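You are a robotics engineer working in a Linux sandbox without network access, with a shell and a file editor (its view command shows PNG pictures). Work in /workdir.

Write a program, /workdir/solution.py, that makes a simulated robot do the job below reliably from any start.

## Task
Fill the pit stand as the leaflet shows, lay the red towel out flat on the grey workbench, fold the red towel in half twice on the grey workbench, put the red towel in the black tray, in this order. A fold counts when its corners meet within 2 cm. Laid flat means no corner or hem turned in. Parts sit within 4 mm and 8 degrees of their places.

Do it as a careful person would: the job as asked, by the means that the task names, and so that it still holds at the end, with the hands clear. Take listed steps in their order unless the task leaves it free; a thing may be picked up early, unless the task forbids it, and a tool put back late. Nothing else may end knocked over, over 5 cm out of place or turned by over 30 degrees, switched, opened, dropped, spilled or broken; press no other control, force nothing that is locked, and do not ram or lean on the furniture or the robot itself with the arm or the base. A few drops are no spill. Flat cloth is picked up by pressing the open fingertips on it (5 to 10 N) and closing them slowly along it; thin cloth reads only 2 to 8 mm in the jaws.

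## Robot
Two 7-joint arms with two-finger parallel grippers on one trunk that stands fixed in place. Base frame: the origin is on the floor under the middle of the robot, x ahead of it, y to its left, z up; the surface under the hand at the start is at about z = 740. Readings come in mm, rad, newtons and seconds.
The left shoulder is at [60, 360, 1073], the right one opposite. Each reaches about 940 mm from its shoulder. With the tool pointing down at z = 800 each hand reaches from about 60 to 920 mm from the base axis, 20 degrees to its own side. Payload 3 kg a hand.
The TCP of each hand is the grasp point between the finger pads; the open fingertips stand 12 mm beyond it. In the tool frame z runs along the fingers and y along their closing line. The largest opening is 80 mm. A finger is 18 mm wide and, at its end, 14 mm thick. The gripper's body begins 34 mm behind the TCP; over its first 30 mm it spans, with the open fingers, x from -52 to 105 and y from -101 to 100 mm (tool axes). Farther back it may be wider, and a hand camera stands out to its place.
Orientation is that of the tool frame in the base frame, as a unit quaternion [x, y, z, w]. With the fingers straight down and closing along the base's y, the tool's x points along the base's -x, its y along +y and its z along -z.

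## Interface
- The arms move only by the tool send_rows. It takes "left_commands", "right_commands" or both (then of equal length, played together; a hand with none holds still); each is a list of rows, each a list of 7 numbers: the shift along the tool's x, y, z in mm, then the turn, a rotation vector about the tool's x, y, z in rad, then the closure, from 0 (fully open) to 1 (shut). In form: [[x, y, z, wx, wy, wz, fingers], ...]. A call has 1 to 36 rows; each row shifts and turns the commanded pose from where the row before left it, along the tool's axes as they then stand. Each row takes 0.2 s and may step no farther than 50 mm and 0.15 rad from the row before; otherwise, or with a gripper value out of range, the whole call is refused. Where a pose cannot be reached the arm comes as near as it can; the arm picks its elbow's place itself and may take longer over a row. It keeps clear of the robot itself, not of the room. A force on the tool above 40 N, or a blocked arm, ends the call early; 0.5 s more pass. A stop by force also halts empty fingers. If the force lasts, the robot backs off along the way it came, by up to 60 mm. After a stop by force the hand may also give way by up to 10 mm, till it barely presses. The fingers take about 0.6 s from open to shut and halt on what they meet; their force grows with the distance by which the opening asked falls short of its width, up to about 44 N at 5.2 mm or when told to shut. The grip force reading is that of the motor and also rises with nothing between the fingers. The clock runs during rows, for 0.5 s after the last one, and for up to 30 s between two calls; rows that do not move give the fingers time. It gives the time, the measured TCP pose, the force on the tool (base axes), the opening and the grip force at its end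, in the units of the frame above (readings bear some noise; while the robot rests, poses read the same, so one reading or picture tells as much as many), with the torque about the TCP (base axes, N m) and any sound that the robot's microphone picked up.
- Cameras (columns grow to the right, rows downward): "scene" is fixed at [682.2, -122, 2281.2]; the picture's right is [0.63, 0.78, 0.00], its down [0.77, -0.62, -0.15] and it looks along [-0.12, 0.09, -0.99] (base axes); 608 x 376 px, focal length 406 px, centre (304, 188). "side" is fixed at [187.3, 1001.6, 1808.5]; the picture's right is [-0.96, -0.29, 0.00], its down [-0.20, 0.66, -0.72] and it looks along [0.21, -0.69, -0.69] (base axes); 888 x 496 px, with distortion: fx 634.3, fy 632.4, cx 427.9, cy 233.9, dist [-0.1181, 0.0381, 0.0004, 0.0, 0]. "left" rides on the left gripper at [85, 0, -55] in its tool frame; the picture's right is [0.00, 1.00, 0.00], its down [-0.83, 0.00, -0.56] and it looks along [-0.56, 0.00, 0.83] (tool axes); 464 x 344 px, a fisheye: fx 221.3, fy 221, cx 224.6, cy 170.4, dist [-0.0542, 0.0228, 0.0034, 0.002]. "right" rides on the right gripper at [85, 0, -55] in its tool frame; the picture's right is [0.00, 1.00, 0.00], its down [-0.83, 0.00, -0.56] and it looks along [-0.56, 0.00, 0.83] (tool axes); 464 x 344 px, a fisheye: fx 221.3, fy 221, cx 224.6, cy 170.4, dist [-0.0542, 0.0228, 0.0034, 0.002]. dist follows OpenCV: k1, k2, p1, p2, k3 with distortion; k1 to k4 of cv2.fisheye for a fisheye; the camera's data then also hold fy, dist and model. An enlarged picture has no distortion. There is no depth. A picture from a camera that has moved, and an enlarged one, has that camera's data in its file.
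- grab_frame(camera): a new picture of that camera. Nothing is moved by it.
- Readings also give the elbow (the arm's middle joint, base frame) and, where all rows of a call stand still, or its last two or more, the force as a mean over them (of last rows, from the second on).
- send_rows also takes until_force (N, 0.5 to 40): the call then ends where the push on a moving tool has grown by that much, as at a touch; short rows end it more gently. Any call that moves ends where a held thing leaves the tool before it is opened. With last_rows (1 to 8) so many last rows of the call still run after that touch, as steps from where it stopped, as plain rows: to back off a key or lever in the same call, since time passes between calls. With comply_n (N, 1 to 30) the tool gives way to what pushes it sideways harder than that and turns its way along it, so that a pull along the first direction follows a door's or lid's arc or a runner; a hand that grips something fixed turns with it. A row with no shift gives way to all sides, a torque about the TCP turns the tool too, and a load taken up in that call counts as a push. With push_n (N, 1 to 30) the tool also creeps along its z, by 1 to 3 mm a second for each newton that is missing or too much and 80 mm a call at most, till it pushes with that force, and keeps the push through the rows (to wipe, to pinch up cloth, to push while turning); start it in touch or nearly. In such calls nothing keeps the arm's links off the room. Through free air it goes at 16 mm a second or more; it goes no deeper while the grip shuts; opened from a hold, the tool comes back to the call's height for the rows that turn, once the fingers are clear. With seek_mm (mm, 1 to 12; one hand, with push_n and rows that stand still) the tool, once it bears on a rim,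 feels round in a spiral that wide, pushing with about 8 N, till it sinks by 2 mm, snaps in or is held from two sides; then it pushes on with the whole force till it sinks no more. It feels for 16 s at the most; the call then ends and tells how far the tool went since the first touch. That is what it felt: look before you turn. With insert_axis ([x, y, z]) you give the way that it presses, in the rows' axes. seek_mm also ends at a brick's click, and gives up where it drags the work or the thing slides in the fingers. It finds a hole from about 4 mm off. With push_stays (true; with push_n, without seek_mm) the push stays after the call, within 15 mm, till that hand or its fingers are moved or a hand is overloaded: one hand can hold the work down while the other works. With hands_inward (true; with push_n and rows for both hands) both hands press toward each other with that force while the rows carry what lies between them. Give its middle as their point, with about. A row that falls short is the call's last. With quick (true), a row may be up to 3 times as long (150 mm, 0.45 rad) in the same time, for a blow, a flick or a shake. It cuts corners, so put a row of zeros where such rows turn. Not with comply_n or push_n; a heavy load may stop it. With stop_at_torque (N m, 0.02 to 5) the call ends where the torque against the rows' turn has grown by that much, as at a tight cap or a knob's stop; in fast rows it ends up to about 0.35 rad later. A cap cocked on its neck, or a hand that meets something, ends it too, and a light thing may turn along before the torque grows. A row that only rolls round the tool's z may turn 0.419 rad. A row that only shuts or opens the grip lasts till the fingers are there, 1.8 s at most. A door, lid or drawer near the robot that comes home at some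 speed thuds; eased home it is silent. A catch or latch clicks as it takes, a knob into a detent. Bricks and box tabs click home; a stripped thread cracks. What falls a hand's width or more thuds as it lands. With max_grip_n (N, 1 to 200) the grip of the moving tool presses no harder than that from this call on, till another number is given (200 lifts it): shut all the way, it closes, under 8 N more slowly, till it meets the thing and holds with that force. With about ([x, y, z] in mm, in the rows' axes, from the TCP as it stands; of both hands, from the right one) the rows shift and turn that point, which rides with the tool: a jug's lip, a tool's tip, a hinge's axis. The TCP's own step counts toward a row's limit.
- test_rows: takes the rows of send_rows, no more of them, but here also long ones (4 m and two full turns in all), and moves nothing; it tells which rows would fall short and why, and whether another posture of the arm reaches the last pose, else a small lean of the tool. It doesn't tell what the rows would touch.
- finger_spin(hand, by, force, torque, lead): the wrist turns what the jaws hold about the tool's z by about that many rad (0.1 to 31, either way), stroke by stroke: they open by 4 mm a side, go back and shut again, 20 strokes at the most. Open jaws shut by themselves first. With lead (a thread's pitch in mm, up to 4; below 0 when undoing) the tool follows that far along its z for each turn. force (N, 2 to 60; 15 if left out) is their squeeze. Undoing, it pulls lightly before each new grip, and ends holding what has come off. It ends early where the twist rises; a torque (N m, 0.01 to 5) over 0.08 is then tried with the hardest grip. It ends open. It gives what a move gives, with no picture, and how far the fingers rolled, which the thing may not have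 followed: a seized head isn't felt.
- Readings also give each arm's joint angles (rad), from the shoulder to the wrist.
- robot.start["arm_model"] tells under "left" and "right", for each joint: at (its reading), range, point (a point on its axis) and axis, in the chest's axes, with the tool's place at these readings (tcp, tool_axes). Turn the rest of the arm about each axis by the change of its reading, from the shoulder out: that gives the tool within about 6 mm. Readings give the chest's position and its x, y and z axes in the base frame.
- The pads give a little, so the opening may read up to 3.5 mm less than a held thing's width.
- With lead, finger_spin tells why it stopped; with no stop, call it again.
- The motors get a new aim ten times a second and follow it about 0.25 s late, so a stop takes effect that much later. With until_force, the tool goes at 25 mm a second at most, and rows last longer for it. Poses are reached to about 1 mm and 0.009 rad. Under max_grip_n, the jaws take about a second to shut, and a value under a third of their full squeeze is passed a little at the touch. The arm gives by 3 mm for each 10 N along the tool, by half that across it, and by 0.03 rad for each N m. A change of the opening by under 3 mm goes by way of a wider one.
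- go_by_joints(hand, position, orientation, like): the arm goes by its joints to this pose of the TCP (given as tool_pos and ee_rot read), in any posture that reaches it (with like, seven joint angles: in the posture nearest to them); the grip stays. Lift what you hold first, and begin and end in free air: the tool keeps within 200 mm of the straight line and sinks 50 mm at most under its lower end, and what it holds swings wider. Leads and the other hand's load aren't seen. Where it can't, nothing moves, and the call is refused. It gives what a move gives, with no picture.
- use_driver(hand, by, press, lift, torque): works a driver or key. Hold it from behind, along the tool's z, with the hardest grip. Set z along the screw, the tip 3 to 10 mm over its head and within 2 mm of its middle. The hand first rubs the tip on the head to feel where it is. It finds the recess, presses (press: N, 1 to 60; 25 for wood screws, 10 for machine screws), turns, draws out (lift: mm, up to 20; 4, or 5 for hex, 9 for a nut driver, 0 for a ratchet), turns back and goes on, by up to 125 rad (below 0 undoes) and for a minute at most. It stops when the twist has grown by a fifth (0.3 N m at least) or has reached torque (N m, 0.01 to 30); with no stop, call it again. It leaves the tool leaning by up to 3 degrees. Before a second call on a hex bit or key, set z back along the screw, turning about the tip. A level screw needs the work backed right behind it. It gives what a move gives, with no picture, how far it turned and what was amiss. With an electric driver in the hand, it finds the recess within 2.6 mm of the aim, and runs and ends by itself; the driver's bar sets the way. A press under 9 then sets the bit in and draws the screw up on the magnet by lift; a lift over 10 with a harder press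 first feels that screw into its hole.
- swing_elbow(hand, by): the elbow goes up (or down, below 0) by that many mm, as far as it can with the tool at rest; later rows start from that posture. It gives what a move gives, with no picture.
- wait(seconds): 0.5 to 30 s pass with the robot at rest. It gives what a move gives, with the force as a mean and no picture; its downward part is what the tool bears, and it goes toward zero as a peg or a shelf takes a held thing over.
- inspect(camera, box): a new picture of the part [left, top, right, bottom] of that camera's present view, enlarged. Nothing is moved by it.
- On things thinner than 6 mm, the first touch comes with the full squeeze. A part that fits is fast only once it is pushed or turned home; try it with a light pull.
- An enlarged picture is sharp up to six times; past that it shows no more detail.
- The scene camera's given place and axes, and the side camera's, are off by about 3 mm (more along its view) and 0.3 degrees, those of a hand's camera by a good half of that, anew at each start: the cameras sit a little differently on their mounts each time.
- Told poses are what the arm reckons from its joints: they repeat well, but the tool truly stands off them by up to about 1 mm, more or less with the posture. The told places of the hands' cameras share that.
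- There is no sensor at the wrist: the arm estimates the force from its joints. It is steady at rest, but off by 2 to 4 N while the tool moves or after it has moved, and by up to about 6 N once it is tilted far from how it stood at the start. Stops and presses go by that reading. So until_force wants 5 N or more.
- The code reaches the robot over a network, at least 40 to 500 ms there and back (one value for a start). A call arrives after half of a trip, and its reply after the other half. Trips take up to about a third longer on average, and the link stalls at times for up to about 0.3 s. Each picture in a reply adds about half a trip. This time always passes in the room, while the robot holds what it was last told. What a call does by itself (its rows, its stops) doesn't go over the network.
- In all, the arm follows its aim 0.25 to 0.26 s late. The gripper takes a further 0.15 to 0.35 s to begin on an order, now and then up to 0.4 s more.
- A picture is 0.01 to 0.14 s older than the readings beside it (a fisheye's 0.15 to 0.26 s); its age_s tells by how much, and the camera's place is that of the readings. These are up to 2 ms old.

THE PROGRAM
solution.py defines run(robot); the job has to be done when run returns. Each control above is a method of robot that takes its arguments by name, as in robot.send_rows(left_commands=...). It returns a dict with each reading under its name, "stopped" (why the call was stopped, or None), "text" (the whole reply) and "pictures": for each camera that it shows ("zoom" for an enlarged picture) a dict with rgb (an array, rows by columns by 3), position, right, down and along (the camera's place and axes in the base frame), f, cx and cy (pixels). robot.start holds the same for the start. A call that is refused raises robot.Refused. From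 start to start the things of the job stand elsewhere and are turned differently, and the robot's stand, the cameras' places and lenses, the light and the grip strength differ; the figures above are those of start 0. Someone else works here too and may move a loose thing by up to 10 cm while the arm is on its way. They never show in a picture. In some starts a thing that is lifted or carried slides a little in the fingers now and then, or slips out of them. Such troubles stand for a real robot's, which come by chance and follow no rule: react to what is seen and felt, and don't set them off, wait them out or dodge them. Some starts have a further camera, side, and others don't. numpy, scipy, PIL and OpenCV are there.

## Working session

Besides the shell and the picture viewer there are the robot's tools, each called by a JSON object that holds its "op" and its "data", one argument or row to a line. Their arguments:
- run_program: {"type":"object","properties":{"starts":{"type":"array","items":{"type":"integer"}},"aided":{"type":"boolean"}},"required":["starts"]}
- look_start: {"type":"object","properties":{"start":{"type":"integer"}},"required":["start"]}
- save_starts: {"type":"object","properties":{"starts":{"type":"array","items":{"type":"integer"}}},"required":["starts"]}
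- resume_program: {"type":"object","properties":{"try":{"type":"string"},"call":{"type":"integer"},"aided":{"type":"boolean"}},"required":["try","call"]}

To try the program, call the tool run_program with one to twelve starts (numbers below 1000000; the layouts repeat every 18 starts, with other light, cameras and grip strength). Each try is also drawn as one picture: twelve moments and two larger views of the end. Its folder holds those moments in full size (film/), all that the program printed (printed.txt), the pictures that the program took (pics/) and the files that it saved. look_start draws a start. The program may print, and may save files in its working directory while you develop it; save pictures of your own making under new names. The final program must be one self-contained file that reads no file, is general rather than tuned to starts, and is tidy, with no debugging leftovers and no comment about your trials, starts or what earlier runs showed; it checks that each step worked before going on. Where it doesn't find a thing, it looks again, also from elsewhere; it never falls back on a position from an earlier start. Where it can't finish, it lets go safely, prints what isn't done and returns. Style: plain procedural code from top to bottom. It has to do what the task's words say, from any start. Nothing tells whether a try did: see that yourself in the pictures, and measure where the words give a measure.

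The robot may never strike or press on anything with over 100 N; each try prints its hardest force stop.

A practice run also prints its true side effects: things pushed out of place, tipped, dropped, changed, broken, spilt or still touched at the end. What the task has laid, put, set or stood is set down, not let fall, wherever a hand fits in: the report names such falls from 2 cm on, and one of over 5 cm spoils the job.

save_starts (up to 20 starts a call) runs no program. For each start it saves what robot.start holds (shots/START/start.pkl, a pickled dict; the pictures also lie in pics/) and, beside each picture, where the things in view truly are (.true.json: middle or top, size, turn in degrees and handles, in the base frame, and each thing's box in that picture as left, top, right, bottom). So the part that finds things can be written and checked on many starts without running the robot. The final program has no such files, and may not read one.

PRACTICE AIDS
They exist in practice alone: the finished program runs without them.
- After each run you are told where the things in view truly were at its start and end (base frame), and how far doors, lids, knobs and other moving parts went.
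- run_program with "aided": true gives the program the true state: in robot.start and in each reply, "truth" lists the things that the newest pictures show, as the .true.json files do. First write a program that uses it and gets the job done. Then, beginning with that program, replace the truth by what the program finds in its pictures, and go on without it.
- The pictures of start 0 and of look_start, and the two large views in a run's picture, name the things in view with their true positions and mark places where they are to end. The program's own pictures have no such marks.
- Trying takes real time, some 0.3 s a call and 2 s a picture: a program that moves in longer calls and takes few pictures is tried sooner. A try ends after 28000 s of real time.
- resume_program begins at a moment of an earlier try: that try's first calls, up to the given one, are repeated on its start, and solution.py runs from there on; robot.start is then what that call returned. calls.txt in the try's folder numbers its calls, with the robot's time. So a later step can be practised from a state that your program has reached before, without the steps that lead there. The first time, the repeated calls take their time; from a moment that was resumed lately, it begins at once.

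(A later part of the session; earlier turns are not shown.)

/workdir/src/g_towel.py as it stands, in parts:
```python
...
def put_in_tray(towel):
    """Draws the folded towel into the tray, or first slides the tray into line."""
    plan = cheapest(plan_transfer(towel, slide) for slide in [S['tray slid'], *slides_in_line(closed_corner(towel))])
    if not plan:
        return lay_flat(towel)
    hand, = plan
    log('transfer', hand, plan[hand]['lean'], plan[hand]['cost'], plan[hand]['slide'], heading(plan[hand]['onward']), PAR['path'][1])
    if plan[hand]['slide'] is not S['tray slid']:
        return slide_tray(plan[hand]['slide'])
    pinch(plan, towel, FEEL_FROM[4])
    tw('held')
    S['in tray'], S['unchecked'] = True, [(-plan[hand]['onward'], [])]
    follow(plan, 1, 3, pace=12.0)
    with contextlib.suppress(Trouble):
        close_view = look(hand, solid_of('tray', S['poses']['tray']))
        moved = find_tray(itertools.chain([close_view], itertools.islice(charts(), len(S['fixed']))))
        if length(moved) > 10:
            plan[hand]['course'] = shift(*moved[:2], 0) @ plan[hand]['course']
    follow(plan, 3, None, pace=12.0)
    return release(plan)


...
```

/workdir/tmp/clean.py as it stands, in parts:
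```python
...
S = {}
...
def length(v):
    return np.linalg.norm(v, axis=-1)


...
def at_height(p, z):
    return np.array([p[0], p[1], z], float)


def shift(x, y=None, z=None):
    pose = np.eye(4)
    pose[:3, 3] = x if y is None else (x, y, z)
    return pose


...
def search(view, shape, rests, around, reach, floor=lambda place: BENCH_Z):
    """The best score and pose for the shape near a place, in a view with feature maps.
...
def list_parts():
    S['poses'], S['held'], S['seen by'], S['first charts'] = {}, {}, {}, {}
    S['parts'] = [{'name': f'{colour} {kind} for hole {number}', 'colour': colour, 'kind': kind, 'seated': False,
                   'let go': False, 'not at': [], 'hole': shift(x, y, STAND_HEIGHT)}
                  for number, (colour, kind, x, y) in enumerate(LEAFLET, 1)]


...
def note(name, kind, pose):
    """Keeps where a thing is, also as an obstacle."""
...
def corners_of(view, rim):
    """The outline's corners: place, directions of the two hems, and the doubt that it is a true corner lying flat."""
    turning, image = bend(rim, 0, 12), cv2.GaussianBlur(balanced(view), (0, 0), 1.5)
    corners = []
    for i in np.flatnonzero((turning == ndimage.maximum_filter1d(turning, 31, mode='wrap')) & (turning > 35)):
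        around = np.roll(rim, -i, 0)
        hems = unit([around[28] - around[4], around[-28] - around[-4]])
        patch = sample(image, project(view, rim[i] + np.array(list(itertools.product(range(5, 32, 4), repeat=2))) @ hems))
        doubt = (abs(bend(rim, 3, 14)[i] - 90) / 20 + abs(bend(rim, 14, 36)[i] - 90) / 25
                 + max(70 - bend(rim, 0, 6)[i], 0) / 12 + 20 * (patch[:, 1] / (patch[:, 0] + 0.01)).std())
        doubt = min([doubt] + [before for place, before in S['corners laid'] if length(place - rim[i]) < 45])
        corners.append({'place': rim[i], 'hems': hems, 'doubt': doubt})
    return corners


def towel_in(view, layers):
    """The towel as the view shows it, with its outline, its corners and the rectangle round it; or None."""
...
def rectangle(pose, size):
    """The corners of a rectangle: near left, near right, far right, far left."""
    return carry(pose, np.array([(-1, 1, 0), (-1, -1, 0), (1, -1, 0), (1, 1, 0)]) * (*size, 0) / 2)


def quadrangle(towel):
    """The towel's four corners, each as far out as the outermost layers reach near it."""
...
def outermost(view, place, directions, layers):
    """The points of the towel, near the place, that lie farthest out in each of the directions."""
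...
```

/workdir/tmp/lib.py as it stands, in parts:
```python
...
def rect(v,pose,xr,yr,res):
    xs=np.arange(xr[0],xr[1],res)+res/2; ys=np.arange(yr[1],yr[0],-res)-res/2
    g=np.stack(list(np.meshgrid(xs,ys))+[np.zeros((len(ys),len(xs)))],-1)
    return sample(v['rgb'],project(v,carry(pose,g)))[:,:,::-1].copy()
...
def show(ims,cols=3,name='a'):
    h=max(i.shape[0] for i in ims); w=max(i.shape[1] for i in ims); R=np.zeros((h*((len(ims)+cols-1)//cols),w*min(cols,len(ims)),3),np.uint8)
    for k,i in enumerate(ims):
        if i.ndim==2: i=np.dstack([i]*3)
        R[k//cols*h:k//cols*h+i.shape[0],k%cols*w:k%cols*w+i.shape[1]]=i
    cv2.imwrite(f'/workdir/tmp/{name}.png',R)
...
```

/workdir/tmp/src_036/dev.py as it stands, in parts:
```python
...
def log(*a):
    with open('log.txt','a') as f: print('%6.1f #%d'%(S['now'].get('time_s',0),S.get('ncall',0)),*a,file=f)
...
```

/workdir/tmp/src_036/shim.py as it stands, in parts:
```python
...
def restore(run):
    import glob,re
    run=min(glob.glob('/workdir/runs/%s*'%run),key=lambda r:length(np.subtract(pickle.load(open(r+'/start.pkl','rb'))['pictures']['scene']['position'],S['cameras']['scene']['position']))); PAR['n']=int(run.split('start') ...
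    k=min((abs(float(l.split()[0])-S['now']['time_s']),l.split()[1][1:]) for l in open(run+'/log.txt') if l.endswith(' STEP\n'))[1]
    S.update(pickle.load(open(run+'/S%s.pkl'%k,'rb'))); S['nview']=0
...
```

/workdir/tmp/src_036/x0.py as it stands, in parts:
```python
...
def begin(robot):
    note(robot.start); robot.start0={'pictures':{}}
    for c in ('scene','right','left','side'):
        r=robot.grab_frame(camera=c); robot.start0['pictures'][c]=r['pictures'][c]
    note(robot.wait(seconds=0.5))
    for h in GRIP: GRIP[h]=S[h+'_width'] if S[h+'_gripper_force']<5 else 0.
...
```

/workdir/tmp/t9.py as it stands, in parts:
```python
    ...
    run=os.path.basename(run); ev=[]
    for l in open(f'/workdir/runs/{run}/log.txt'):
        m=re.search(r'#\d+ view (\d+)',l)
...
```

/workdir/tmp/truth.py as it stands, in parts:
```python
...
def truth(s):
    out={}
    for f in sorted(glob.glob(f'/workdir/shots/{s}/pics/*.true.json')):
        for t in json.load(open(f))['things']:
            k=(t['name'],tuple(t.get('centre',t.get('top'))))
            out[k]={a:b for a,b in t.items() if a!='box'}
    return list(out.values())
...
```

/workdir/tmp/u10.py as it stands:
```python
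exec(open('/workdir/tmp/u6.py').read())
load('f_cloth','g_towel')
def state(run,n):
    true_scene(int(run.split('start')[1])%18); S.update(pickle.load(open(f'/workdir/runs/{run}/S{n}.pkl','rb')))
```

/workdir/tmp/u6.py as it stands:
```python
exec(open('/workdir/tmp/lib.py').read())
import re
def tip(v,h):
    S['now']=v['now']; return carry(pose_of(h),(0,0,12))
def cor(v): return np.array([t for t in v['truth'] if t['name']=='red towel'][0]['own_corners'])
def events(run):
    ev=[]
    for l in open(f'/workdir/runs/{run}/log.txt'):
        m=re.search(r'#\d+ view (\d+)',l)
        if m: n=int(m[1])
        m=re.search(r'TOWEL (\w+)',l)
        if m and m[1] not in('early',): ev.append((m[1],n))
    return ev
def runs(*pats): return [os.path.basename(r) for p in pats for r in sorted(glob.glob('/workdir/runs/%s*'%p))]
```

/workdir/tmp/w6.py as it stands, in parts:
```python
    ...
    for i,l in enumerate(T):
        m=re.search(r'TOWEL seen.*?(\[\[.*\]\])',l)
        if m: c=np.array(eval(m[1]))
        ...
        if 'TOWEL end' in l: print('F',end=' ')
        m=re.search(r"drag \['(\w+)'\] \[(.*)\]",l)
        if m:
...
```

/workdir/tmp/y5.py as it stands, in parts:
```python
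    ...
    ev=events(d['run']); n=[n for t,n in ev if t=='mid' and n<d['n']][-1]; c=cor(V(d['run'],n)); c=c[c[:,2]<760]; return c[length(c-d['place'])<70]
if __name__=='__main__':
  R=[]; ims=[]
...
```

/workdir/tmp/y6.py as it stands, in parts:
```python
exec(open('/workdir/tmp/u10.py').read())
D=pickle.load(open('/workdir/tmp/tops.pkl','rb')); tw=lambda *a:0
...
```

{"op": "run_program", "data": {
  "starts": [126,127,128,129,130,131,132,133,134,135,136,137],
  "aided": true
}}

```text
start 126: the program ran to its end; ended at 3259 s after 2031 calls; force stops 0; side effects: none; picture: runs/037_start126/film.png
truly, at the start (base frame, mm): pit stand middle [379.0, 261.0, 751.0], turned -93.0 degrees; red oil tube middle [669.0, 347.0, 785.0], turned -147.0 degrees; yellow oil tube middle [491.0, 424.0, 779.0], turned -97.0 degrees; green oil tube middle [648.0, 20.0, 779.0], turned -144.0 degrees; hard case battery middle [595.0, -4.0, 769.0], turned 101.0 degrees; hard case battery middle [709.0, 110.0, 769.0], turned 22.0 degrees; purple nut driver middle [546.0, 240.0, 754.0], turned -90.0 degrees; orange nut driver middle [546.0, 336.0, 754.0], turned -90.0 degrees; teal nut driver middle [546.0, 144.0, 754.0], turned -90.0 degrees; pink nut driver middle [546.0, 288.0, 754.0], turned -90.0 degrees; silver nut driver middle [546.0, 192.0, 754.0], turned -90.0 degrees; red towel middle [719.0, -340.0, 758.0], its own corners [[694.0, -332.0, 743.0], [641.0, -430.0, 743.0], [859.0, -381.0, 744.0], [698.0, -188.0, 744.0]], 38% lying open; grey workbench top [720.0, -10.0, 740.0], turned 90.0 degrees; towel tray top [438.0, -352.0, 744.0], turned -89.0 degrees; pit kit board middle [580.0, 240.0, 743.0], turned -90.0 degrees; orange t-shirt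 middle [720.0, 484.0, 775.0], its own corners (two of the hem, then the upper outer ends) [[725.0, 565.0, 742.0], [743.0, 489.0, 741.0], [622.0, 468.0, 741.0], [793.0, 545.0, 743.0]], the middle of its top edge [668.0, 392.0, 742.0], 17% lying open
truly, at the end (base frame, mm): pit stand middle [378.0, 261.0, 751.0], turned -93.0 degrees; red oil tube middle [407.0, 337.0, 784.0], turned 170.0 degrees; yellow oil tube middle [406.0, 295.0, 784.0], turned -55.0 degrees; green oil tube middle [404.0, 253.0, 784.0], turned -125.0 degrees; hard case battery middle [401.0, 175.0, 774.0], turned -92.0 degrees; hard case battery middle [402.0, 213.0, 774.0], turned 88.0 degrees; purple nut driver middle [354.0, 348.0, 791.0], turned 147.0 degrees; orange nut driver middle [352.0, 305.0, 791.0], turned 27.0 degrees; teal nut driver middle [351.0, 262.0, 791.0], turned -33.0 degrees; pink nut driver middle [349.0, 219.0, 791.0], turned 27.0 degrees; silver nut driver middle [347.0, 176.0, 791.0], turned -33.0 degrees; red towel middle [484.0, -148.0, 754.0], its own corners [[548.0, -68.0, 744.0], [548.0, -284.0, 778.0], [502.0, -170.0, 748.0], [344.0, -18.0, 769.0]], 37% lying open; grey workbench top [720.0, -10.0, 740.0], turned 90.0 degrees; towel tray top [435.0, -352.0, 744.0], turned -89.0 degrees; black tray middle [435.0, -352.0, 755.0], turned -89.0 degrees
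Stopped, because it did not work in many tries. Not done: lay the towel flat; fold it once; fold it again; put it in the tray, with the tray at its place.

start 127: the program ran to its end; ended at 926 s after 531 calls; force stops 0; side effects: none; picture: runs/037_start127/film.png
truly, at the start (base frame, mm): pit stand middle [455.0, 257.0, 751.0], turned -100.0 degrees; red oil tube middle [576.0, -15.0, 779.0], turned -141.0 degrees; yellow oil tube middle [736.0, 9.0, 779.0], turned 77.0 degrees; green oil tube middle [426.0, 83.0, 779.0], turned 127.0 degrees; hard case battery middle [610.0, -66.0, 769.0], turned 3.0 degrees; hard case battery middle [776.0, 153.0, 769.0], turned -141.0 degrees; purple nut driver middle [596.0, 190.0, 754.0], turned -90.0 degrees; orange nut driver middle [596.0, 286.0, 754.0], turned -90.0 degrees; teal nut driver middle [596.0, 94.0, 754.0], turned -90.0 degrees; pink nut driver middle [596.0, 238.0, 754.0], turned -90.0 degrees; silver nut driver middle [596.0, 142.0, 754.0], turned -90.0 degrees; red towel middle [773.0, -359.0, 759.0], its own corners [[750.0, -349.0, 743.0], [692.0, -448.0, 743.0], [911.0, -406.0, 744.0], [758.0, -210.0, 744.0]], 39% lying open; grey workbench top [770.0, -60.0, 740.0], turned 90.0 degrees; towel tray top [493.0, -435.0, 744.0], turned -85.0 degrees; pit kit board middle [630.0, 190.0, 743.0], turned -90.0 degrees; pit stand leaflet middle [916.0, 110.0, 873.0], turned -88.0 degrees
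truly, at the end (base frame, mm): pit stand middle [455.0, 257.0, 751.0], turned -100.0 degrees; red oil tube middle [494.0, 330.0, 784.0], turned -147.0 degrees; yellow oil tube middle [487.0, 288.0, 784.0], turned 125.0 degrees; green oil tube middle [480.0, 247.0, 784.0], turned -175.0 degrees; hard case battery middle [467.0, 170.0, 774.0], turned 80.0 degrees; hard case battery middle [473.0, 207.0, 774.0], turned -100.0 degrees; purple nut driver middle [443.0, 347.0, 791.0], turned -160.0 degrees; orange nut driver middle [435.0, 304.0, 791.0], turned 20.0 degrees; teal nut driver middle [428.0, 262.0, 791.0], turned 140.0 degrees; pink nut driver middle [421.0, 220.0, 791.0], turned 20.0 degrees; silver nut driver middle [413.0, 177.0, 791.0], turned -40.0 degrees; red towel middle [657.0, -50.0, 753.0], its own corners [[717.0, 38.0, 745.0], [714.0, 33.0, 750.0], [704.0, 35.0, 754.0], [706.0, 33.0, 764.0]], 26% lying open; grey workbench top [770.0, -60.0, 740.0], turned 90.0 degrees; towel tray top [493.0, -435.0, 744.0], turned -85.0 degrees; pit stand leaflet middle [916.0, 110.0, 873.0], turned -88.0 degrees; pit kit board middle [630.0, 190.0, 743.0], turned -90.0 degrees
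KeyError('path')

start 128: the program ran to its end; ended at 831 s after 502 calls; force stops 0; side effects: none; picture: runs/037_start128/film.png
truly, at the start (base frame, mm): pit stand middle [446.0, 336.0, 751.0], turned -101.0 degrees; red oil tube middle [754.0, 160.0, 779.0], turned -24.0 degrees; yellow oil tube middle [591.0, 508.0, 779.0], turned -92.0 degrees; green oil tube middle [744.0, 327.0, 779.0], turned 42.0 degrees; hard case battery middle [530.0, 484.0, 769.0], turned -163.0 degrees; hard case battery middle [687.0, 141.0, 769.0], turned -6.0 degrees; purple nut driver middle [596.0, 290.0, 754.0], turned -90.0 degrees; orange nut driver middle [596.0, 386.0, 754.0], turned -90.0 degrees; teal nut driver middle [596.0, 194.0, 754.0], turned -90.0 degrees; pink nut driver middle [596.0, 338.0, 754.0], turned -90.0 degrees; silver nut driver middle [596.0, 242.0, 754.0], turned -90.0 degrees; red towel middle [778.0, -360.0, 759.0], its own corners [[756.0, -335.0, 743.0], [670.0, -404.0, 743.0], [888.0, -458.0, 744.0], [825.0, -215.0, 744.0]], 38% lying open; grey workbench top [770.0, 40.0, 740.0], turned 90.0 degrees; towel tray top [489.0, -333.0, 744.0], turned -89.0 degrees; pit kit board middle [630.0, 290.0, 743.0], turned -90.0 degrees; black tray middle [489.0, -333.0, 755.0], turned -89.0 degrees
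truly, at the end (base frame, mm): pit stand middle [443.0, 334.0, 751.0], turned -102.0 degrees; red oil tube middle [485.0, 405.0, 784.0], turned 54.0 degrees; yellow oil tube middle [476.0, 365.0, 784.0], turned -88.0 degrees; green oil tube middle [467.0, 323.0, 784.0], turned 62.0 degrees; hard case battery middle [452.0, 246.0, 774.0], turned -102.0 degrees; hard case battery middle [459.0, 284.0, 774.0], turned 79.0 degrees; purple nut driver middle [433.0, 425.0, 791.0], turned 139.0 degrees; orange nut driver middle [425.0, 383.0, 791.0], turned 18.0 degrees; teal nut driver middle [416.0, 340.0, 791.0], turned -41.0 degrees; pink nut driver middle [407.0, 298.0, 791.0], turned 18.0 degrees; silver nut driver middle [399.0, 256.0, 791.0], turned 18.0 degrees; red towel middle [653.0, 47.0, 752.0], its own corners [[710.0, 132.0, 743.0], [712.0, 127.0, 749.0], [711.0, 133.0, 754.0], [705.0, 131.0, 765.0]], 27% lying open; grey workbench top [770.0, 40.0, 740.0], turned 90.0 degrees; towel tray top [489.0, -345.0, 744.0], turned -89.0 degrees; pit stand leaflet middle [909.0, 214.0, 873.0], turned -82.0 degrees; pit kit board middle [630.0, 290.0, 743.0], turned -90.0 degrees
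KeyError('path')

start 129: the program ran to its end; ended at 2342 s after 1333 calls; force stops 0; side effects: towel tray was pushed out of place; picture: runs/037_start129/film.png
truly, at the start (base frame, mm): pit stand middle [326.0, 386.0, 751.0], turned -86.0 degrees; red oil tube middle [520.0, 205.0, 779.0], turned -15.0 degrees; yellow oil tube middle [646.0, 308.0, 779.0], turned 105.0 degrees; green oil tube middle [576.0, 413.0, 785.0], turned -38.0 degrees; hard case battery middle [683.0, 375.0, 769.0], turned 145.0 degrees; hard case battery middle [410.0, 178.0, 769.0], turned -75.0 degrees; purple nut driver middle [496.0, 340.0, 754.0], turned -90.0 degrees; orange nut driver middle [496.0, 436.0, 754.0], turned -90.0 degrees; teal nut driver middle [496.0, 244.0, 754.0], turned -90.0 degrees; pink nut driver middle [496.0, 388.0, 754.0], turned -90.0 degrees; silver nut driver middle [496.0, 292.0, 754.0], turned -90.0 degrees; red towel middle [700.0, -229.0, 759.0], its own corners [[665.0, -208.0, 743.0], [618.0, -326.0, 743.0], [835.0, -287.0, 744.0], [669.0, -76.0, 744.0]], 42% lying open; grey workbench top [670.0, 90.0, 740.0], turned 90.0 degrees; towel tray top [393.0, -282.0, 744.0], turned -96.0 degrees; pit kit board middle [530.0, 340.0, 743.0], turned -90.0 degrees; orange t-shirt middle [670.0, 584.0, 775.0], its own corners (two of the hem, then the upper outer ends) [[674.0, 665.0, 742.0], [693.0, 589.0, 741.0], [571.0, 568.0, 741.0], [743.0, 645.0, 743.0]], the middle of its top edge [617.0, 492.0, 742.0], 17% lying open
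truly, at the end (base frame, mm): pit stand middle [326.0, 386.0, 751.0], turned -85.0 degrees; red oil tube middle [347.0, 466.0, 784.0], turned -69.0 degrees; yellow oil tube middle [349.0, 424.0, 784.0], turned 169.0 degrees; green oil tube middle [353.0, 382.0, 784.0], turned 83.0 degrees; hard case battery middle [356.0, 342.0, 774.0], turned -85.0 degrees; hard case battery middle [359.0, 304.0, 774.0], turned -85.0 degrees; purple nut driver middle [294.0, 470.0, 791.0], turned 91.0 degrees; orange nut driver middle [295.0, 427.0, 791.0], turned 34.0 degrees; teal nut driver middle [299.0, 384.0, 791.0], turned 94.0 degrees; pink nut driver middle [301.0, 341.0, 791.0], turned 35.0 degrees; silver nut driver middle [306.0, 298.0, 791.0], turned 35.0 degrees; red towel middle [577.0, -23.0, 752.0], its own corners [[647.0, 45.0, 760.0], [662.0, 43.0, 753.0], [655.0, 42.0, 748.0], [651.0, 40.0, 743.0]], 27% lying open; grey workbench top [670.0, 90.0, 740.0], turned 90.0 degrees; towel tray top [392.0, -382.0, 744.0], turned -96.0 degrees; black tray middle [392.0, -382.0, 755.0], turned -96.0 degrees; pit stand leaflet middle [840.0, 264.0, 873.0], turned -95.0 degrees
KeyError('path')

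start 130: the program ran to its end; ended at 1797 s after 1004 calls; force stops 0; side effects: towel tray was pushed out of place; picture: runs/037_start130/film.png
truly, at the start (base frame, mm): pit stand middle [387.0, 262.0, 751.0], turned -97.0 degrees; red oil tube middle [724.0, 90.0, 779.0], turned 100.0 degrees; yellow oil tube middle [573.0, 404.0, 779.0], turned 76.0 degrees; green oil tube middle [717.0, 183.0, 779.0], turned -37.0 degrees; hard case battery middle [543.0, 86.0, 769.0], turned -61.0 degrees; hard case battery middle [718.0, 257.0, 769.0], turned 145.0 degrees; purple nut driver middle [546.0, 240.0, 754.0], turned -90.0 degrees; orange nut driver middle [546.0, 336.0, 754.0], turned -90.0 degrees; teal nut driver middle [546.0, 144.0, 754.0], turned -90.0 degrees; pink nut driver middle [546.0, 288.0, 754.0], turned -90.0 degrees; silver nut driver middle [546.0, 192.0, 754.0], turned -90.0 degrees; red towel middle [735.0, -366.0, 758.0], its own corners [[715.0, -350.0, 743.0], [627.0, -408.0, 743.0], [859.0, -451.0, 744.0], [787.0, -225.0, 744.0]], 36% lying open; grey workbench top [720.0, -10.0, 740.0], turned 90.0 degrees; towel tray top [435.0, -377.0, 744.0], turned -91.0 degrees; pit kit board middle [580.0, 240.0, 743.0], turned -90.0 degrees; pit stand leaflet middle [855.0, 140.0, 873.0], turned -90.0 degrees
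truly, at the end (base frame, mm): pit stand middle [387.0, 262.0, 751.0], turned -97.0 degrees; red oil tube middle [421.0, 336.0, 784.0], turned -163.0 degrees; yellow oil tube middle [417.0, 294.0, 784.0], turned 73.0 degrees; green oil tube middle [412.0, 252.0, 784.0], turned 40.0 degrees; hard case battery middle [403.0, 175.0, 774.0], turned 84.0 degrees; hard case battery middle [408.0, 212.0, 774.0], turned -97.0 degrees; purple nut driver middle [369.0, 351.0, 791.0], turned -156.0 degrees; orange nut driver middle [364.0, 307.0, 791.0], turned 24.0 degrees; teal nut driver middle [359.0, 265.0, 791.0], turned -37.0 degrees; pink nut driver middle [354.0, 222.0, 791.0], turned 24.0 degrees; silver nut driver middle [349.0, 180.0, 791.0], turned -37.0 degrees; red towel middle [611.0, -62.0, 752.0], its own corners [[671.0, 13.0, 762.0], [690.0, 5.0, 743.0], [691.0, 6.0, 749.0], [691.0, 5.0, 755.0]], 27% lying open; grey workbench top [720.0, -10.0, 740.0], turned 90.0 degrees; towel tray top [435.0, -438.0, 744.0], turned -91.0 degrees; black tray middle [435.0, -438.0, 755.0], turned -91.0 degrees; pit stand leaflet middle [855.0, 140.0, 873.0], turned -90.0 degrees
KeyError('path')

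start 131: the program ran to its end; ended at 1968 s after 1055 calls; force stops 0; side effects: towel tray was pushed out of place; picture: runs/037_start131/film.png
truly, at the start (base frame, mm): pit stand middle [332.0, 299.0, 751.0], turned -95.0 degrees; red oil tube middle [669.0, 175.0, 779.0], turned 86.0 degrees; yellow oil tube middle [480.0, 156.0, 779.0], turned 0.0 degrees; green oil tube middle [672.0, 223.0, 779.0], turned 12.0 degrees; hard case battery middle [586.0, 377.0, 775.0], turned -158.0 degrees; hard case battery middle [649.0, 355.0, 769.0], turned 6.0 degrees; purple nut driver middle [496.0, 290.0, 754.0], turned -90.0 degrees; orange nut driver middle [496.0, 386.0, 754.0], turned -90.0 degrees; teal nut driver middle [496.0, 194.0, 754.0], turned -90.0 degrees; pink nut driver middle [496.0, 338.0, 754.0], turned -90.0 degrees; silver nut driver middle [496.0, 242.0, 754.0], turned -90.0 degrees; red towel middle [686.0, -277.0, 758.0], its own corners [[669.0, -256.0, 743.0], [577.0, -317.0, 743.0], [793.0, -378.0, 743.0], [739.0, -134.0, 744.0]], 37% lying open; grey workbench top [670.0, 40.0, 740.0], turned 90.0 degrees; towel tray top [398.0, -271.0, 744.0], turned -80.0 degrees; pit kit board middle [530.0, 290.0, 743.0], turned -90.0 degrees; black tray middle [398.0, -271.0, 755.0], turned -80.0 degrees
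truly, at the end (base frame, mm): pit stand middle [332.0, 299.0, 751.0], turned -95.0 degrees; red oil tube middle [364.0, 374.0, 784.0], turned -151.0 degrees; yellow oil tube middle [361.0, 332.0, 784.0], turned -166.0 degrees; green oil tube middle [358.0, 290.0, 784.0], turned 143.0 degrees; hard case battery middle [351.0, 213.0, 774.0], turned -94.0 degrees; hard case battery middle [354.0, 251.0, 774.0], turned 86.0 degrees; purple nut driver middle [311.0, 387.0, 791.0], turned 146.0 degrees; orange nut driver middle [308.0, 344.0, 791.0], turned 25.0 degrees; teal nut driver middle [304.0, 301.0, 791.0], turned 25.0 degrees; pink nut driver middle [301.0, 258.0, 791.0], turned 25.0 degrees; silver nut driver middle [297.0, 215.0, 791.0], turned 25.0 degrees; red towel middle [572.0, 8.0, 753.0], its own corners [[631.0, 91.0, 743.0], [634.0, 79.0, 749.0], [638.0, 94.0, 750.0], [625.0, 91.0, 766.0]], 27% lying open; grey workbench top [670.0, 40.0, 740.0], turned 90.0 degrees; towel tray top [396.0, -410.0, 744.0], turned -80.0 degrees; black tray middle [396.0, -410.0, 755.0], turned -80.0 degrees; pit stand leaflet middle [835.0, 201.0, 873.0], turned -95.0 degrees
KeyError('path')

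start 132: the program ran to its end; ended at 1045 s after 666 calls; force stops 0; side effects: towel tray was pushed out of place; picture: runs/037_start132/film.png
truly, at the start (base frame, mm): pit stand middle [347.0, 393.0, 751.0], turned -91.0 degrees; red oil tube middle [540.0, 24.0, 779.0], turned 47.0 degrees; yellow oil tube middle [662.0, 339.0, 779.0], turned -126.0 degrees; green oil tube middle [667.0, 289.0, 779.0], turned -157.0 degrees; hard case battery middle [601.0, 156.0, 769.0], turned 86.0 degrees; hard case battery middle [394.0, 214.0, 769.0], turned 71.0 degrees; purple nut driver middle [496.0, 290.0, 754.0], turned -90.0 degrees; orange nut driver middle [496.0, 386.0, 754.0], turned -90.0 degrees; teal nut driver middle [496.0, 194.0, 754.0], turned -90.0 degrees; pink nut driver middle [496.0, 338.0, 754.0], turned -90.0 degrees; silver nut driver middle [496.0, 242.0, 754.0], turned -90.0 degrees; red towel middle [681.0, -319.0, 758.0], its own corners [[659.0, -302.0, 743.0], [576.0, -370.0, 743.0], [800.0, -406.0, 744.0], [726.0, -185.0, 744.0]], 36% lying open; grey workbench top [670.0, 40.0, 740.0], turned 90.0 degrees; towel tray top [382.0, -278.0, 744.0], turned -92.0 degrees; pit kit board middle [530.0, 290.0, 743.0], turned -90.0 degrees; orange t-shirt middle [670.0, 534.0, 775.0], its own corners (two of the hem, then the upper outer ends) [[675.0, 615.0, 742.0], [693.0, 539.0, 741.0], [572.0, 518.0, 741.0], [743.0, 595.0, 743.0]], the middle of its top edge [618.0, 442.0, 742.0], 17% lying open
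truly, at the end (base frame, mm): pit stand middle [347.0, 393.0, 751.0], turned -91.0 degrees; red oil tube middle [374.0, 470.0, 784.0], turned -146.0 degrees; yellow oil tube middle [373.0, 428.0, 784.0], turned -131.0 degrees; green oil tube middle [373.0, 386.0, 784.0], turned -66.0 degrees; hard case battery middle [373.0, 308.0, 774.0], turned -91.0 degrees; hard case battery middle [372.0, 346.0, 774.0], turned 90.0 degrees; purple nut driver middle [321.0, 479.0, 791.0], turned 149.0 degrees; orange nut driver middle [319.0, 436.0, 791.0], turned 90.0 degrees; teal nut driver middle [319.0, 393.0, 791.0], turned 90.0 degrees; pink nut driver middle [319.0, 350.0, 791.0], turned 30.0 degrees; silver nut driver middle [318.0, 307.0, 791.0], turned 29.0 degrees; red towel middle [600.0, 4.0, 752.0], its own corners [[669.0, 75.0, 743.0], [675.0, 74.0, 748.0], [679.0, 81.0, 752.0], [663.0, 77.0, 764.0]], 27% lying open; grey workbench top [670.0, 40.0, 740.0], turned 90.0 degrees; towel tray top [384.0, -377.0, 744.0], turned -92.0 degrees; black tray middle [384.0, -377.0, 755.0], turned -92.0 degrees; pit stand leaflet middle [839.0, 215.0, 873.0], turned -80.0 degrees
KeyError('path')

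start 133: the program ran to its end; ended at 2865 s after 1241 calls; force stops 0; side effects: towel tray was pushed out of place; picture: runs/037_start133/film.png
truly, at the start (base frame, mm): pit stand middle [394.0, 264.0, 751.0], turned -85.0 degrees; red oil tube middle [500.0, 91.0, 779.0], turned 121.0 degrees; yellow oil tube middle [576.0, 465.0, 779.0], turned -32.0 degrees; green oil tube middle [559.0, 65.0, 779.0], turned 178.0 degrees; hard case battery middle [669.0, 254.0, 775.0], turned 131.0 degrees; hard case battery middle [704.0, 345.0, 769.0], turned -166.0 degrees; purple nut driver middle [546.0, 240.0, 754.0], turned -90.0 degrees; orange nut driver middle [546.0, 336.0, 754.0], turned -90.0 degrees; teal nut driver middle [546.0, 144.0, 754.0], turned -90.0 degrees; pink nut driver middle [546.0, 288.0, 754.0], turned -90.0 degrees; silver nut driver middle [546.0, 192.0, 754.0], turned -90.0 degrees; red towel middle [723.0, -408.0, 759.0], its own corners [[709.0, -388.0, 743.0], [619.0, -460.0, 743.0], [827.0, -511.0, 744.0], [744.0, -276.0, 743.0]], 35% lying open; grey workbench top [720.0, -10.0, 740.0], turned 90.0 degrees; towel tray top [438.0, -249.0, 744.0], turned -93.0 degrees; pit kit board middle [580.0, 240.0, 743.0], turned -90.0 degrees; black tray middle [438.0, -249.0, 755.0], turned -93.0 degrees
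truly, at the end (base frame, mm): pit stand middle [394.0, 264.0, 751.0], turned -85.0 degrees; red oil tube middle [412.0, 344.0, 784.0], turned -173.0 degrees; yellow oil tube middle [416.0, 302.0, 784.0], turned 8.0 degrees; green oil tube middle [420.0, 260.0, 784.0], turned -157.0 degrees; hard case battery middle [425.0, 220.0, 774.0], turned -85.0 degrees; hard case battery middle [428.0, 182.0, 774.0], turned -85.0 degrees; purple nut driver middle [358.0, 347.0, 791.0], turned 95.0 degrees; orange nut driver middle [363.0, 305.0, 791.0], turned 35.0 degrees; teal nut driver middle [367.0, 261.0, 791.0], turned -25.0 degrees; pink nut driver middle [371.0, 219.0, 791.0], turned 35.0 degrees; silver nut driver middle [374.0, 176.0, 791.0], turned -25.0 degrees; red towel middle [582.0, -38.0, 752.0], its own corners [[641.0, 46.0, 743.0], [644.0, 45.0, 750.0], [640.0, 48.0, 754.0], [634.0, 45.0, 763.0]], 27% lying open; grey workbench top [720.0, -10.0, 740.0], turned 90.0 degrees; towel tray top [439.0, -438.0, 744.0], turned -93.0 degrees; black tray middle [439.0, -438.0, 755.0], turned -93.0 degrees; pit stand leaflet middle [846.0, 162.0, 873.0], turned -89.0 degrees
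KeyError('path')

start 134: the program ran to its end; ended at 502 s after 289 calls; force stops 0; side effects: none; picture: runs/037_start134/film.png
truly, at the start (base frame, mm): pit stand middle [436.0, 435.0, 751.0], turned -81.0 degrees; red oil tube middle [534.0, 42.0, 779.0], turned -47.0 degrees; yellow oil tube middle [592.0, 502.0, 779.0], turned -127.0 degrees; green oil tube middle [678.0, 362.0, 785.0], turned 145.0 degrees; hard case battery middle [504.0, 181.0, 769.0], turned -31.0 degrees; hard case battery middle [536.0, 504.0, 769.0], turned 175.0 degrees; purple nut driver middle [597.0, 340.0, 754.0], turned -88.0 degrees; orange nut driver middle [593.0, 436.0, 754.0], turned -88.0 degrees; teal nut driver middle [600.0, 244.0, 754.0], turned -88.0 degrees; pink nut driver middle [595.0, 388.0, 754.0], turned -88.0 degrees; silver nut driver middle [598.0, 292.0, 754.0], turned -88.0 degrees; red towel middle [791.0, -252.0, 758.0], its own corners [[771.0, -233.0, 743.0], [684.0, -299.0, 743.0], [910.0, -343.0, 744.0], [828.0, -101.0, 744.0]], 38% lying open; grey workbench top [770.0, 90.0, 740.0], turned 90.0 degrees; towel tray top [514.0, -200.0, 744.0], turned -85.0 degrees; pit kit board middle [631.0, 341.0, 743.0], turned -88.0 degrees; black tray middle [514.0, -200.0, 755.0], turned -85.0 degrees
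truly, at the end (base frame, mm): pit stand middle [436.0, 435.0, 751.0], turned -81.0 degrees; red oil tube middle [449.0, 516.0, 784.0], turned 53.0 degrees; yellow oil tube middle [456.0, 474.0, 784.0], turned -74.0 degrees; green oil tube middle [462.0, 433.0, 784.0], turned -156.0 degrees; hard case battery middle [476.0, 356.0, 774.0], turned 100.0 degrees; hard case battery middle [470.0, 394.0, 774.0], turned 99.0 degrees; purple nut driver middle [395.0, 516.0, 791.0], turned -141.0 degrees; orange nut driver middle [620.0, 421.0, 754.0], turned -89.0 degrees; teal nut driver middle [409.0, 431.0, 791.0], turned -80.0 degrees; pink nut driver middle [595.0, 388.0, 754.0], turned -88.0 degrees; silver nut driver middle [423.0, 346.0, 791.0], turned 99.0 degrees; red towel middle [791.0, -252.0, 758.0], its own corners [[771.0, -233.0, 743.0], [684.0, -299.0, 743.0], [910.0, -343.0, 744.0], [828.0, -101.0, 744.0]], 38% lying open; grey workbench top [770.0, 90.0, 740.0], turned 90.0 degrees; towel tray top [514.0, -200.0, 744.0], turned -85.0 degrees; black tray middle [514.0, -200.0, 755.0], turned -85.0 degrees
Stopped, because no hand can get at the orange driver for hole 7. Not done: seat the orange driver for hole 7; seat the pink driver for hole 9; lay the towel flat; fold it once; fold it again; put it in the tray, with the tray at its place.

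start 135: the program ran to its end; ended at 965 s after 556 calls; force stops 0; side effects: towel tray was pushed out of place; picture: runs/037_start135/film.png
truly, at the start (base frame, mm): pit stand middle [355.0, 290.0, 751.0], turned -90.0 degrees; red oil tube middle [630.0, 122.0, 779.0], turned 15.0 degrees; yellow oil tube middle [665.0, 214.0, 779.0], turned 144.0 degrees; green oil tube middle [678.0, 303.0, 779.0], turned 95.0 degrees; hard case battery middle [275.0, 328.0, 769.0], turned 21.0 degrees; hard case battery middle [681.0, 389.0, 769.0], turned 72.0 degrees; purple nut driver middle [496.0, 290.0, 754.0], turned -90.0 degrees; orange nut driver middle [496.0, 386.0, 754.0], turned -90.0 degrees; teal nut driver middle [496.0, 194.0, 754.0], turned -90.0 degrees; pink nut driver middle [496.0, 338.0, 754.0], turned -90.0 degrees; silver nut driver middle [496.0, 242.0, 754.0], turned -90.0 degrees; red towel middle [686.0, -309.0, 758.0], its own corners [[666.0, -287.0, 743.0], [573.0, -346.0, 743.0], [814.0, -394.0, 744.0], [749.0, -176.0, 744.0]], 37% lying open; grey workbench top [670.0, 40.0, 740.0], turned 90.0 degrees; towel tray top [395.0, -267.0, 744.0], turned -87.0 degrees; pit kit board middle [530.0, 290.0, 743.0], turned -90.0 degrees; orange t-shirt middle [670.0, 534.0, 775.0], its own corners (two of the hem, then the upper outer ends) [[675.0, 615.0, 742.0], [693.0, 539.0, 741.0], [572.0, 518.0, 741.0], [743.0, 595.0, 743.0]], the middle of its top edge [618.0, 442.0, 742.0], 17% lying open
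truly, at the end (base frame, mm): pit stand middle [353.0, 288.0, 751.0], turned -91.0 degrees; red oil tube middle [380.0, 366.0, 784.0], turned 35.0 degrees; yellow oil tube middle [380.0, 324.0, 784.0], turned 163.0 degrees; green oil tube middle [379.0, 281.0, 784.0], turned 123.0 degrees; hard case battery middle [378.0, 203.0, 774.0], turned 89.0 degrees; hard case battery middle [378.0, 241.0, 774.0], turned -89.0 degrees; purple nut driver middle [327.0, 374.0, 791.0], turned 88.0 degrees; orange nut driver middle [326.0, 331.0, 791.0], turned 29.0 degrees; teal nut driver middle [326.0, 288.0, 791.0], turned 29.0 degrees; pink nut driver middle [325.0, 245.0, 791.0], turned 28.0 degrees; silver nut driver middle [324.0, 202.0, 791.0], turned -31.0 degrees; red towel middle [597.0, -21.0, 753.0], its own corners [[658.0, 58.0, 743.0], [660.0, 57.0, 749.0], [659.0, 63.0, 754.0], [660.0, 63.0, 761.0]], 27% lying open; grey workbench top [670.0, 40.0, 740.0], turned 90.0 degrees; towel tray top [395.0, -415.0, 744.0], turned -88.0 degrees; pit stand leaflet middle [838.0, 211.0, 873.0], turned -84.0 degrees; black tray middle [395.0, -415.0, 755.0], turned -88.0 degrees
KeyError('path')

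start 136: the program ran to its end; ended at 1318 s after 746 calls; force stops 0; side effects: towel tray was pushed out of place; picture: runs/037_start136/film.png
truly, at the start (base frame, mm): pit stand middle [338.0, 290.0, 751.0], turned -95.0 degrees; red oil tube middle [637.0, 399.0, 779.0], turned -152.0 degrees; yellow oil tube middle [581.0, 153.0, 779.0], turned 77.0 degrees; green oil tube middle [492.0, 132.0, 779.0], turned 115.0 degrees; hard case battery middle [588.0, 93.0, 769.0], turned -4.0 degrees; hard case battery middle [677.0, 289.0, 769.0], turned 3.0 degrees; purple nut driver middle [496.0, 340.0, 754.0], turned -90.0 degrees; orange nut driver middle [496.0, 436.0, 754.0], turned -90.0 degrees; teal nut driver middle [496.0, 244.0, 754.0], turned -90.0 degrees; pink nut driver middle [496.0, 388.0, 754.0], turned -90.0 degrees; silver nut driver middle [496.0, 292.0, 754.0], turned -90.0 degrees; red towel middle [680.0, -238.0, 760.0], its own corners [[657.0, -218.0, 743.0], [592.0, -320.0, 743.0], [814.0, -296.0, 744.0], [676.0, -94.0, 744.0]], 37% lying open; grey workbench top [670.0, 90.0, 740.0], turned 90.0 degrees; towel tray top [394.0, -277.0, 744.0], turned -84.0 degrees; pit kit board middle [530.0, 340.0, 743.0], turned -90.0 degrees; pit stand leaflet middle [831.0, 251.0, 873.0], turned -90.0 degrees
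truly, at the end (base frame, mm): pit stand middle [338.0, 290.0, 751.0], turned -95.0 degrees; red oil tube middle [371.0, 365.0, 784.0], turned -112.0 degrees; yellow oil tube middle [367.0, 323.0, 784.0], turned 123.0 degrees; green oil tube middle [363.0, 281.0, 784.0], turned -70.0 degrees; hard case battery middle [357.0, 203.0, 774.0], turned 85.0 degrees; hard case battery middle [360.0, 241.0, 774.0], turned 85.0 degrees; purple nut driver middle [318.0, 378.0, 791.0], turned 25.0 degrees; orange nut driver middle [314.0, 335.0, 791.0], turned 25.0 degrees; teal nut driver middle [311.0, 292.0, 791.0], turned 25.0 degrees; pink nut driver middle [307.0, 249.0, 791.0], turned 25.0 degrees; silver nut driver middle [303.0, 206.0, 791.0], turned 25.0 degrees; red towel middle [579.0, 23.0, 753.0], its own corners [[641.0, 114.0, 757.0], [637.0, 104.0, 749.0], [635.0, 100.0, 743.0], [633.0, 108.0, 767.0]], 27% lying open; grey workbench top [670.0, 90.0, 740.0], turned 90.0 degrees; towel tray top [395.0, -394.0, 744.0], turned -83.0 degrees; black tray middle [395.0, -394.0, 755.0], turned -83.0 degrees; pit stand leaflet middle [831.0, 251.0, 873.0], turned -90.0 degrees
KeyError('path')

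start 137: the program ran to its end; ended at 875 s after 502 calls; force stops 0; side effects: none; picture: runs/037_start137/film.png
truly, at the start (base frame, mm): pit stand middle [407.0, 298.0, 751.0], turned -95.0 degrees; red oil tube middle [706.0, 58.0, 779.0], turned -171.0 degrees; yellow oil tube middle [693.0, 219.0, 779.0], turned -133.0 degrees; green oil tube middle [598.0, 27.0, 779.0], turned 68.0 degrees; hard case battery middle [521.0, 443.0, 769.0], turned 21.0 degrees; hard case battery middle [711.0, 327.0, 769.0], turned -136.0 degrees; purple nut driver middle [546.0, 240.0, 754.0], turned -90.0 degrees; orange nut driver middle [546.0, 336.0, 754.0], turned -90.0 degrees; teal nut driver middle [546.0, 144.0, 754.0], turned -90.0 degrees; pink nut driver middle [546.0, 288.0, 754.0], turned -90.0 degrees; silver nut driver middle [546.0, 192.0, 754.0], turned -90.0 degrees; red towel middle [717.0, -341.0, 759.0], its own corners [[699.0, -321.0, 743.0], [611.0, -387.0, 743.0], [825.0, -440.0, 744.0], [767.0, -205.0, 743.0]], 37% lying open; grey workbench top [720.0, -10.0, 740.0], turned 90.0 degrees; towel tray top [446.0, -360.0, 744.0], turned -95.0 degrees; pit kit board middle [580.0, 240.0, 743.0], turned -90.0 degrees; pit stand leaflet middle [855.0, 156.0, 873.0], turned -91.0 degrees
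truly, at the end (base frame, mm): pit stand middle [406.0, 299.0, 751.0], turned -95.0 degrees; red oil tube middle [439.0, 373.0, 784.0], turned -71.0 degrees; yellow oil tube middle [436.0, 332.0, 784.0], turned -102.0 degrees; green oil tube middle [432.0, 290.0, 784.0], turned 73.0 degrees; hard case battery middle [428.0, 250.0, 774.0], turned 85.0 degrees; hard case battery middle [424.0, 212.0, 774.0], turned -95.0 degrees; purple nut driver middle [386.0, 387.0, 791.0], turned -156.0 degrees; orange nut driver middle [383.0, 344.0, 791.0], turned 25.0 degrees; teal nut driver middle [379.0, 301.0, 791.0], turned -36.0 degrees; pink nut driver middle [375.0, 258.0, 791.0], turned 25.0 degrees; silver nut driver middle [371.0, 215.0, 791.0], turned -36.0 degrees; red towel middle [603.0, -2.0, 752.0], its own corners [[663.0, 80.0, 743.0], [666.0, 78.0, 748.0], [670.0, 79.0, 753.0], [657.0, 75.0, 764.0]], 26% lying open; grey workbench top [720.0, -10.0, 740.0], turned 90.0 degrees; towel tray top [447.0, -400.0, 744.0], turned -95.0 degrees; pit stand leaflet middle [855.0, 156.0, 873.0], turned -91.0 degrees; pit kit board middle [580.0, 240.0, 743.0], turned -90.0 degrees
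KeyError('path')
```

```bash
cd /workdir; sed -i "s/, PAR\['path'\]\[1\])/)/" src/g_towel.py; grep -n PAR src/[a-h]_*.py; cat > tmp/st.py <<'E'
# st.py RUN: one-line story of the towel steps
import re,glob,sys
for r in sorted(glob.glob('/workdir/runs/%s*'%sys.argv[1])):
    o=[]; true=''
    for l in open(r+'/log.txt'):
        w=l.split()
        if len(w)<3: continue
        if w[2]=='TOWEL' and w[3]=='seen': true=re.search(r'\]\] \[(.*)\]',l)[1].replace('.','').split()
        if w[2]=='STEP' and not o: o.append('t'+w[0])
        if w[2]=='spread': o.append('S'+w[3])
        if w[2]=='drag': o.append('d'+w[3][2])
        if w[2]=='TOWEL' and w[3]=='pinched': o.append('F')
        if w[2]=='TOWEL' and w[3]=='held': o.append('X')
        if w[2:4]==['tray','slid']: o.append('t')
        if w[2]=='GAPS': o.append('[%s|%s]'%(','.join('%.0f'%float(x) for x in re.search(r'\[(.*)\]',l)[1].split()),true[-1] if int(true[-1])<100 else true[1]))
        if w[2]=='TROUBLE' and o: o.append('!(%s)'%' '.join(w[3:9]))
        if w[2]=='DONE': o.append('END'+w[0])
    print(r.split('start')[1],' '.join(o))
E
python3 tmp/st.py 037; cat tmp/lg; grep -n "TROUBLE\|PART" runs/037_start134/log.txt | cut -c1-110 | sed -n 6,40p
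```

```text
src/e_stand.py:509:    log('PART', part['name'])
126 t513.6 t S1 F [15,12|16] F [19,24|14] dr S1 S1 S1 S1 S1 F [9,3|7] F [35,14|29] dr S1 S1 S1 F [11,12|10] F [26,14|16] dr S1 S1 F [14,6|16] F [15,29|14] dr S1 F [14,3|14] F [14,25|11] dr S1 S1 S1 F [15,3|13] F [19,30|14] dr S1 S1 F [8,5|9] F [20,27|16] dr S1 S1 S1 F [14,3|13] F [18,28|15] dr S1 S1 F [8,4|8] F [23,33|23] dr t END3258.9
127 t611.8 dr dr dr S1 F [17,4|17] F [12,11|13]
128 t556.0 t dr dr S1 F [7,5|9] F [12,9|8]
129 t607.2 t S1 F [15,18|12] F [24,11|14] dr S1 !(stopped in row 8 (left hand):) dr S1 S1 S1 S1 S1 !(the towel is no longer where) S1 S1 F [13,4|13] F [15,22|11] dr S1 S1 F [11,3|12] F [15,27|13] dr S1 S1 !(the right arm has no clear) !(go_by_joints was refused: it found no) S1 S1 S1 F [9,2|10] F [15,14|15]
130 t574.2 t dr S1 F [10,6|13] F [18,25|17] dr S1 S1 S1 S1 F [14,8|15] F [24,11|17] dr S1 S1 S1 S1 F [12,4|13] F [16,13|22]
131 t554.0 t S1 F [7,6|7] F [17,8|12] dr S1 S1 S1 F [13,18|18] F [27,12|26] dr S1 S1 S1 F [12,6|13] F [23,11|16] dr S1 S1 !(stopped in row 3 (right hand):) S1 !(the towel is no longer where) S1 S1 F [8,14|12] F [16,21|16]
132 t525.2 t dr S1 F [13,2|10] F [19,26|18] dr S1 dr S1 F [10,3|13] F [16,10|16]
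133 t756.5 t dr S1 F [10,6|12] F [17,29|13] dr S1 S1 S1 S1 F [18,3|17] F [33,20|33] dr S1 S1 S1 S1 S1 S1 !(the towel is no longer where) S1 S1 S1 S1 S1 S1 S1 S1 S1 S1 F [16,5|16] F [10,11|10]
134 END501.5
135 t698.3 t dr S1 F [16,2|15] F [10,19|6]
136 t571.1 t S1 F [11,19|18] F [26,22|19] dr S1 S1 !(the towel is no longer where) S1 S1 S1 F [7,4|8] F [15,20|15]
137 t562.6 t dr S1 F [11,5|11] F [14,10|14]
#!/bin/bash
# lg run from to [exclude]
awk -v a=$2 -v b=$3 '$1+0>a && $1+0<b' /workdir/runs/$1/log.txt | sed 's/np.float64//g; s/ for hole//; s/; the commanded.*//; s/array//g; s/the force on the tool changed by as much as was asked/touch/' | grep -v -E "${4:-PART|plan}" | cut -c1-190 | awk '/ view /{v=$4; next} {print v, $0}' | sed -E 's/ +/ /g'
101: 193.3 #123 PART purple driver for hole 6
109: 226.6 #138 PART purple driver for hole 6
133: 302.9 #179 PART orange driver for hole 7
139: 310.0 #183 TROUBLE the hand met something on its way down to the orange driver for hole 7
140: 311.6 #184 PART orange driver for hole 7
145: 318.4 #187 PART orange driver for hole 7
153: 348.5 #202 PART orange driver for hole 7
154: 348.5 #202 TROUBLE no hand can get at the orange driver for hole 7
155: 350.7 #203 PART orange driver for hole 7
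156: 350.7 #203 TROUBLE no hand can get at the orange driver for hole 7
157: 350.7 #203 PART orange driver for hole 7
158: 350.7 #203 TROUBLE no hand can get at the orange driver for hole 7
159: 350.7 #203 PART orange driver for hole 7
160: 350.7 #203 TROUBLE no hand can get at the orange driver for hole 7
161: 350.7 #203 PART orange driver for hole 7
162: 350.7 #203 TROUBLE no hand can get at the orange driver for hole 7
163: 350.7 #203 PART orange driver for hole 7
164: 350.7 #203 TROUBLE no hand can get at the orange driver for hole 7
165: 350.7 #203 PART orange driver for hole 7
166: 350.7 #203 TROUBLE no hand can get at the orange driver for hole 7
167: 350.7 #203 PART teal driver for hole 8
186: 412.6 #239 PART pink driver for hole 9
187: 412.6 #239 TROUBLE no hand can get at the pink driver for hole 9
188: 412.6 #239 PART pink driver for hole 9
189: 412.6 #239 TROUBLE no hand can get at the pink driver for hole 9
190: 412.6 #239 PART pink driver for hole 9
191: 412.6 #239 TROUBLE no hand can get at the pink driver for hole 9
192: 412.6 #239 PART pink driver for hole 9
193: 412.6 #239 TROUBLE no hand can get at the pink driver for hole 9
194: 412.6 #239 PART pink driver for hole 9
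195: 412.6 #239 TROUBLE no hand can get at the pink driver for hole 9
196: 412.6 #239 PART pink driver for hole 9
197: 412.6 #239 TROUBLE no hand can get at the pink driver for hole 9
198: 412.6 #239 PART pink driver for hole 9
199: 412.6 #239 TROUBLE no hand can get at the pink driver for hole 9
```

```bash
cd /workdir; export OMP_NUM_THREADS=1; cat > tmp/y7.py <<'E'
# y7.py RUN tag 'condition' : pile views with the logged estimates
exec(open('/workdir/tmp/u10.py').read())
def piles(pat):
  for run in runs(pat):
    for l in open(f'/workdir/runs/{run}/log.txt'):
        w=l.split()
        if len(w)<4: continue
        if w[2]=='view': n=int(w[3])
        if w[2]=='TOWEL': tag=w[3]; c=np.array(eval(re.search(r'\[\[.*\]\]',l)[0]),float)
        if w[2:4]==['TOWEL','seen']: seen=n
        if w[2]=='pile': yield run,n,seen,tag,c,np.array(eval(l[l.index('['):]))
def spread(P): P=np.array(P)[:,:2]; return length(P[:,None]-P).max()
if __name__=='__main__':
  ims=[]
  for run,n,seen,tag,c,P in piles(sys.argv[1]):
    k=2 if np.ptp(c[:,0])<100 else 1; q=int(tag[4]); c=c if k==1 else c[np.argsort(c[:,0]*(1 if q==0 else -1))[:2]]; est,true=spread(P),spread(c)
    if not eval(sys.argv[2]) or len(ims)>=20: continue
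    begin(run); list_parts(); S['corners laid']=[]; note('bench','bench',shift(np.array([t for t in truth(int(run.split('start')[1])%18) if t['name']=='grey workbench'][0]['top'])))
    v=V(run,n); t=towel_in(V(run,seen),2*k); out=rectangle(np.eye(4),(2,2))[q,:2,None]*t['pose'][:3,:2].T
    tip=at_height((outermost(v,quadrangle(t)[q],[(5,2),(1,1),(2,5)]@out,2*k)@out.T).max(0)@out,740+11*k)
    Q=shift(tip); Q[:3,:2]=out.T; res=1/3
    im=rect(v,Q,(-60,14),(-60,14),res); im=cv2.convertScaleAbs(im,alpha=200/np.median(im[150:,:100,2]))
    px=lambda q:(int((q[0]+60)/res),int((14-q[1])/res))
    for j,p in enumerate(P): cv2.drawMarker(im,px(p),(255,255,255) if j==3 else (0,0,0),int(j>2),7)
    for j,p in enumerate(c[np.argsort(c[:,2])]): cv2.circle(im,px((p-tip)@out.T),3,[(255,0,0),(255,255,0),(0,255,0),(0,255,255)][j],1)
    cv2.putText(im,run[-3:]+':%d %.0f|%.0f'%(n,est,true),(3,215),0,.45,(0,255,255),1); ims.append(im)
  show(ims,5)
E
python3 tmp/y7.py 037 'k==2 and (q==2 and est>24 or q==3 and abs(est-true)>5.2)'
```

```text
(no output)
```

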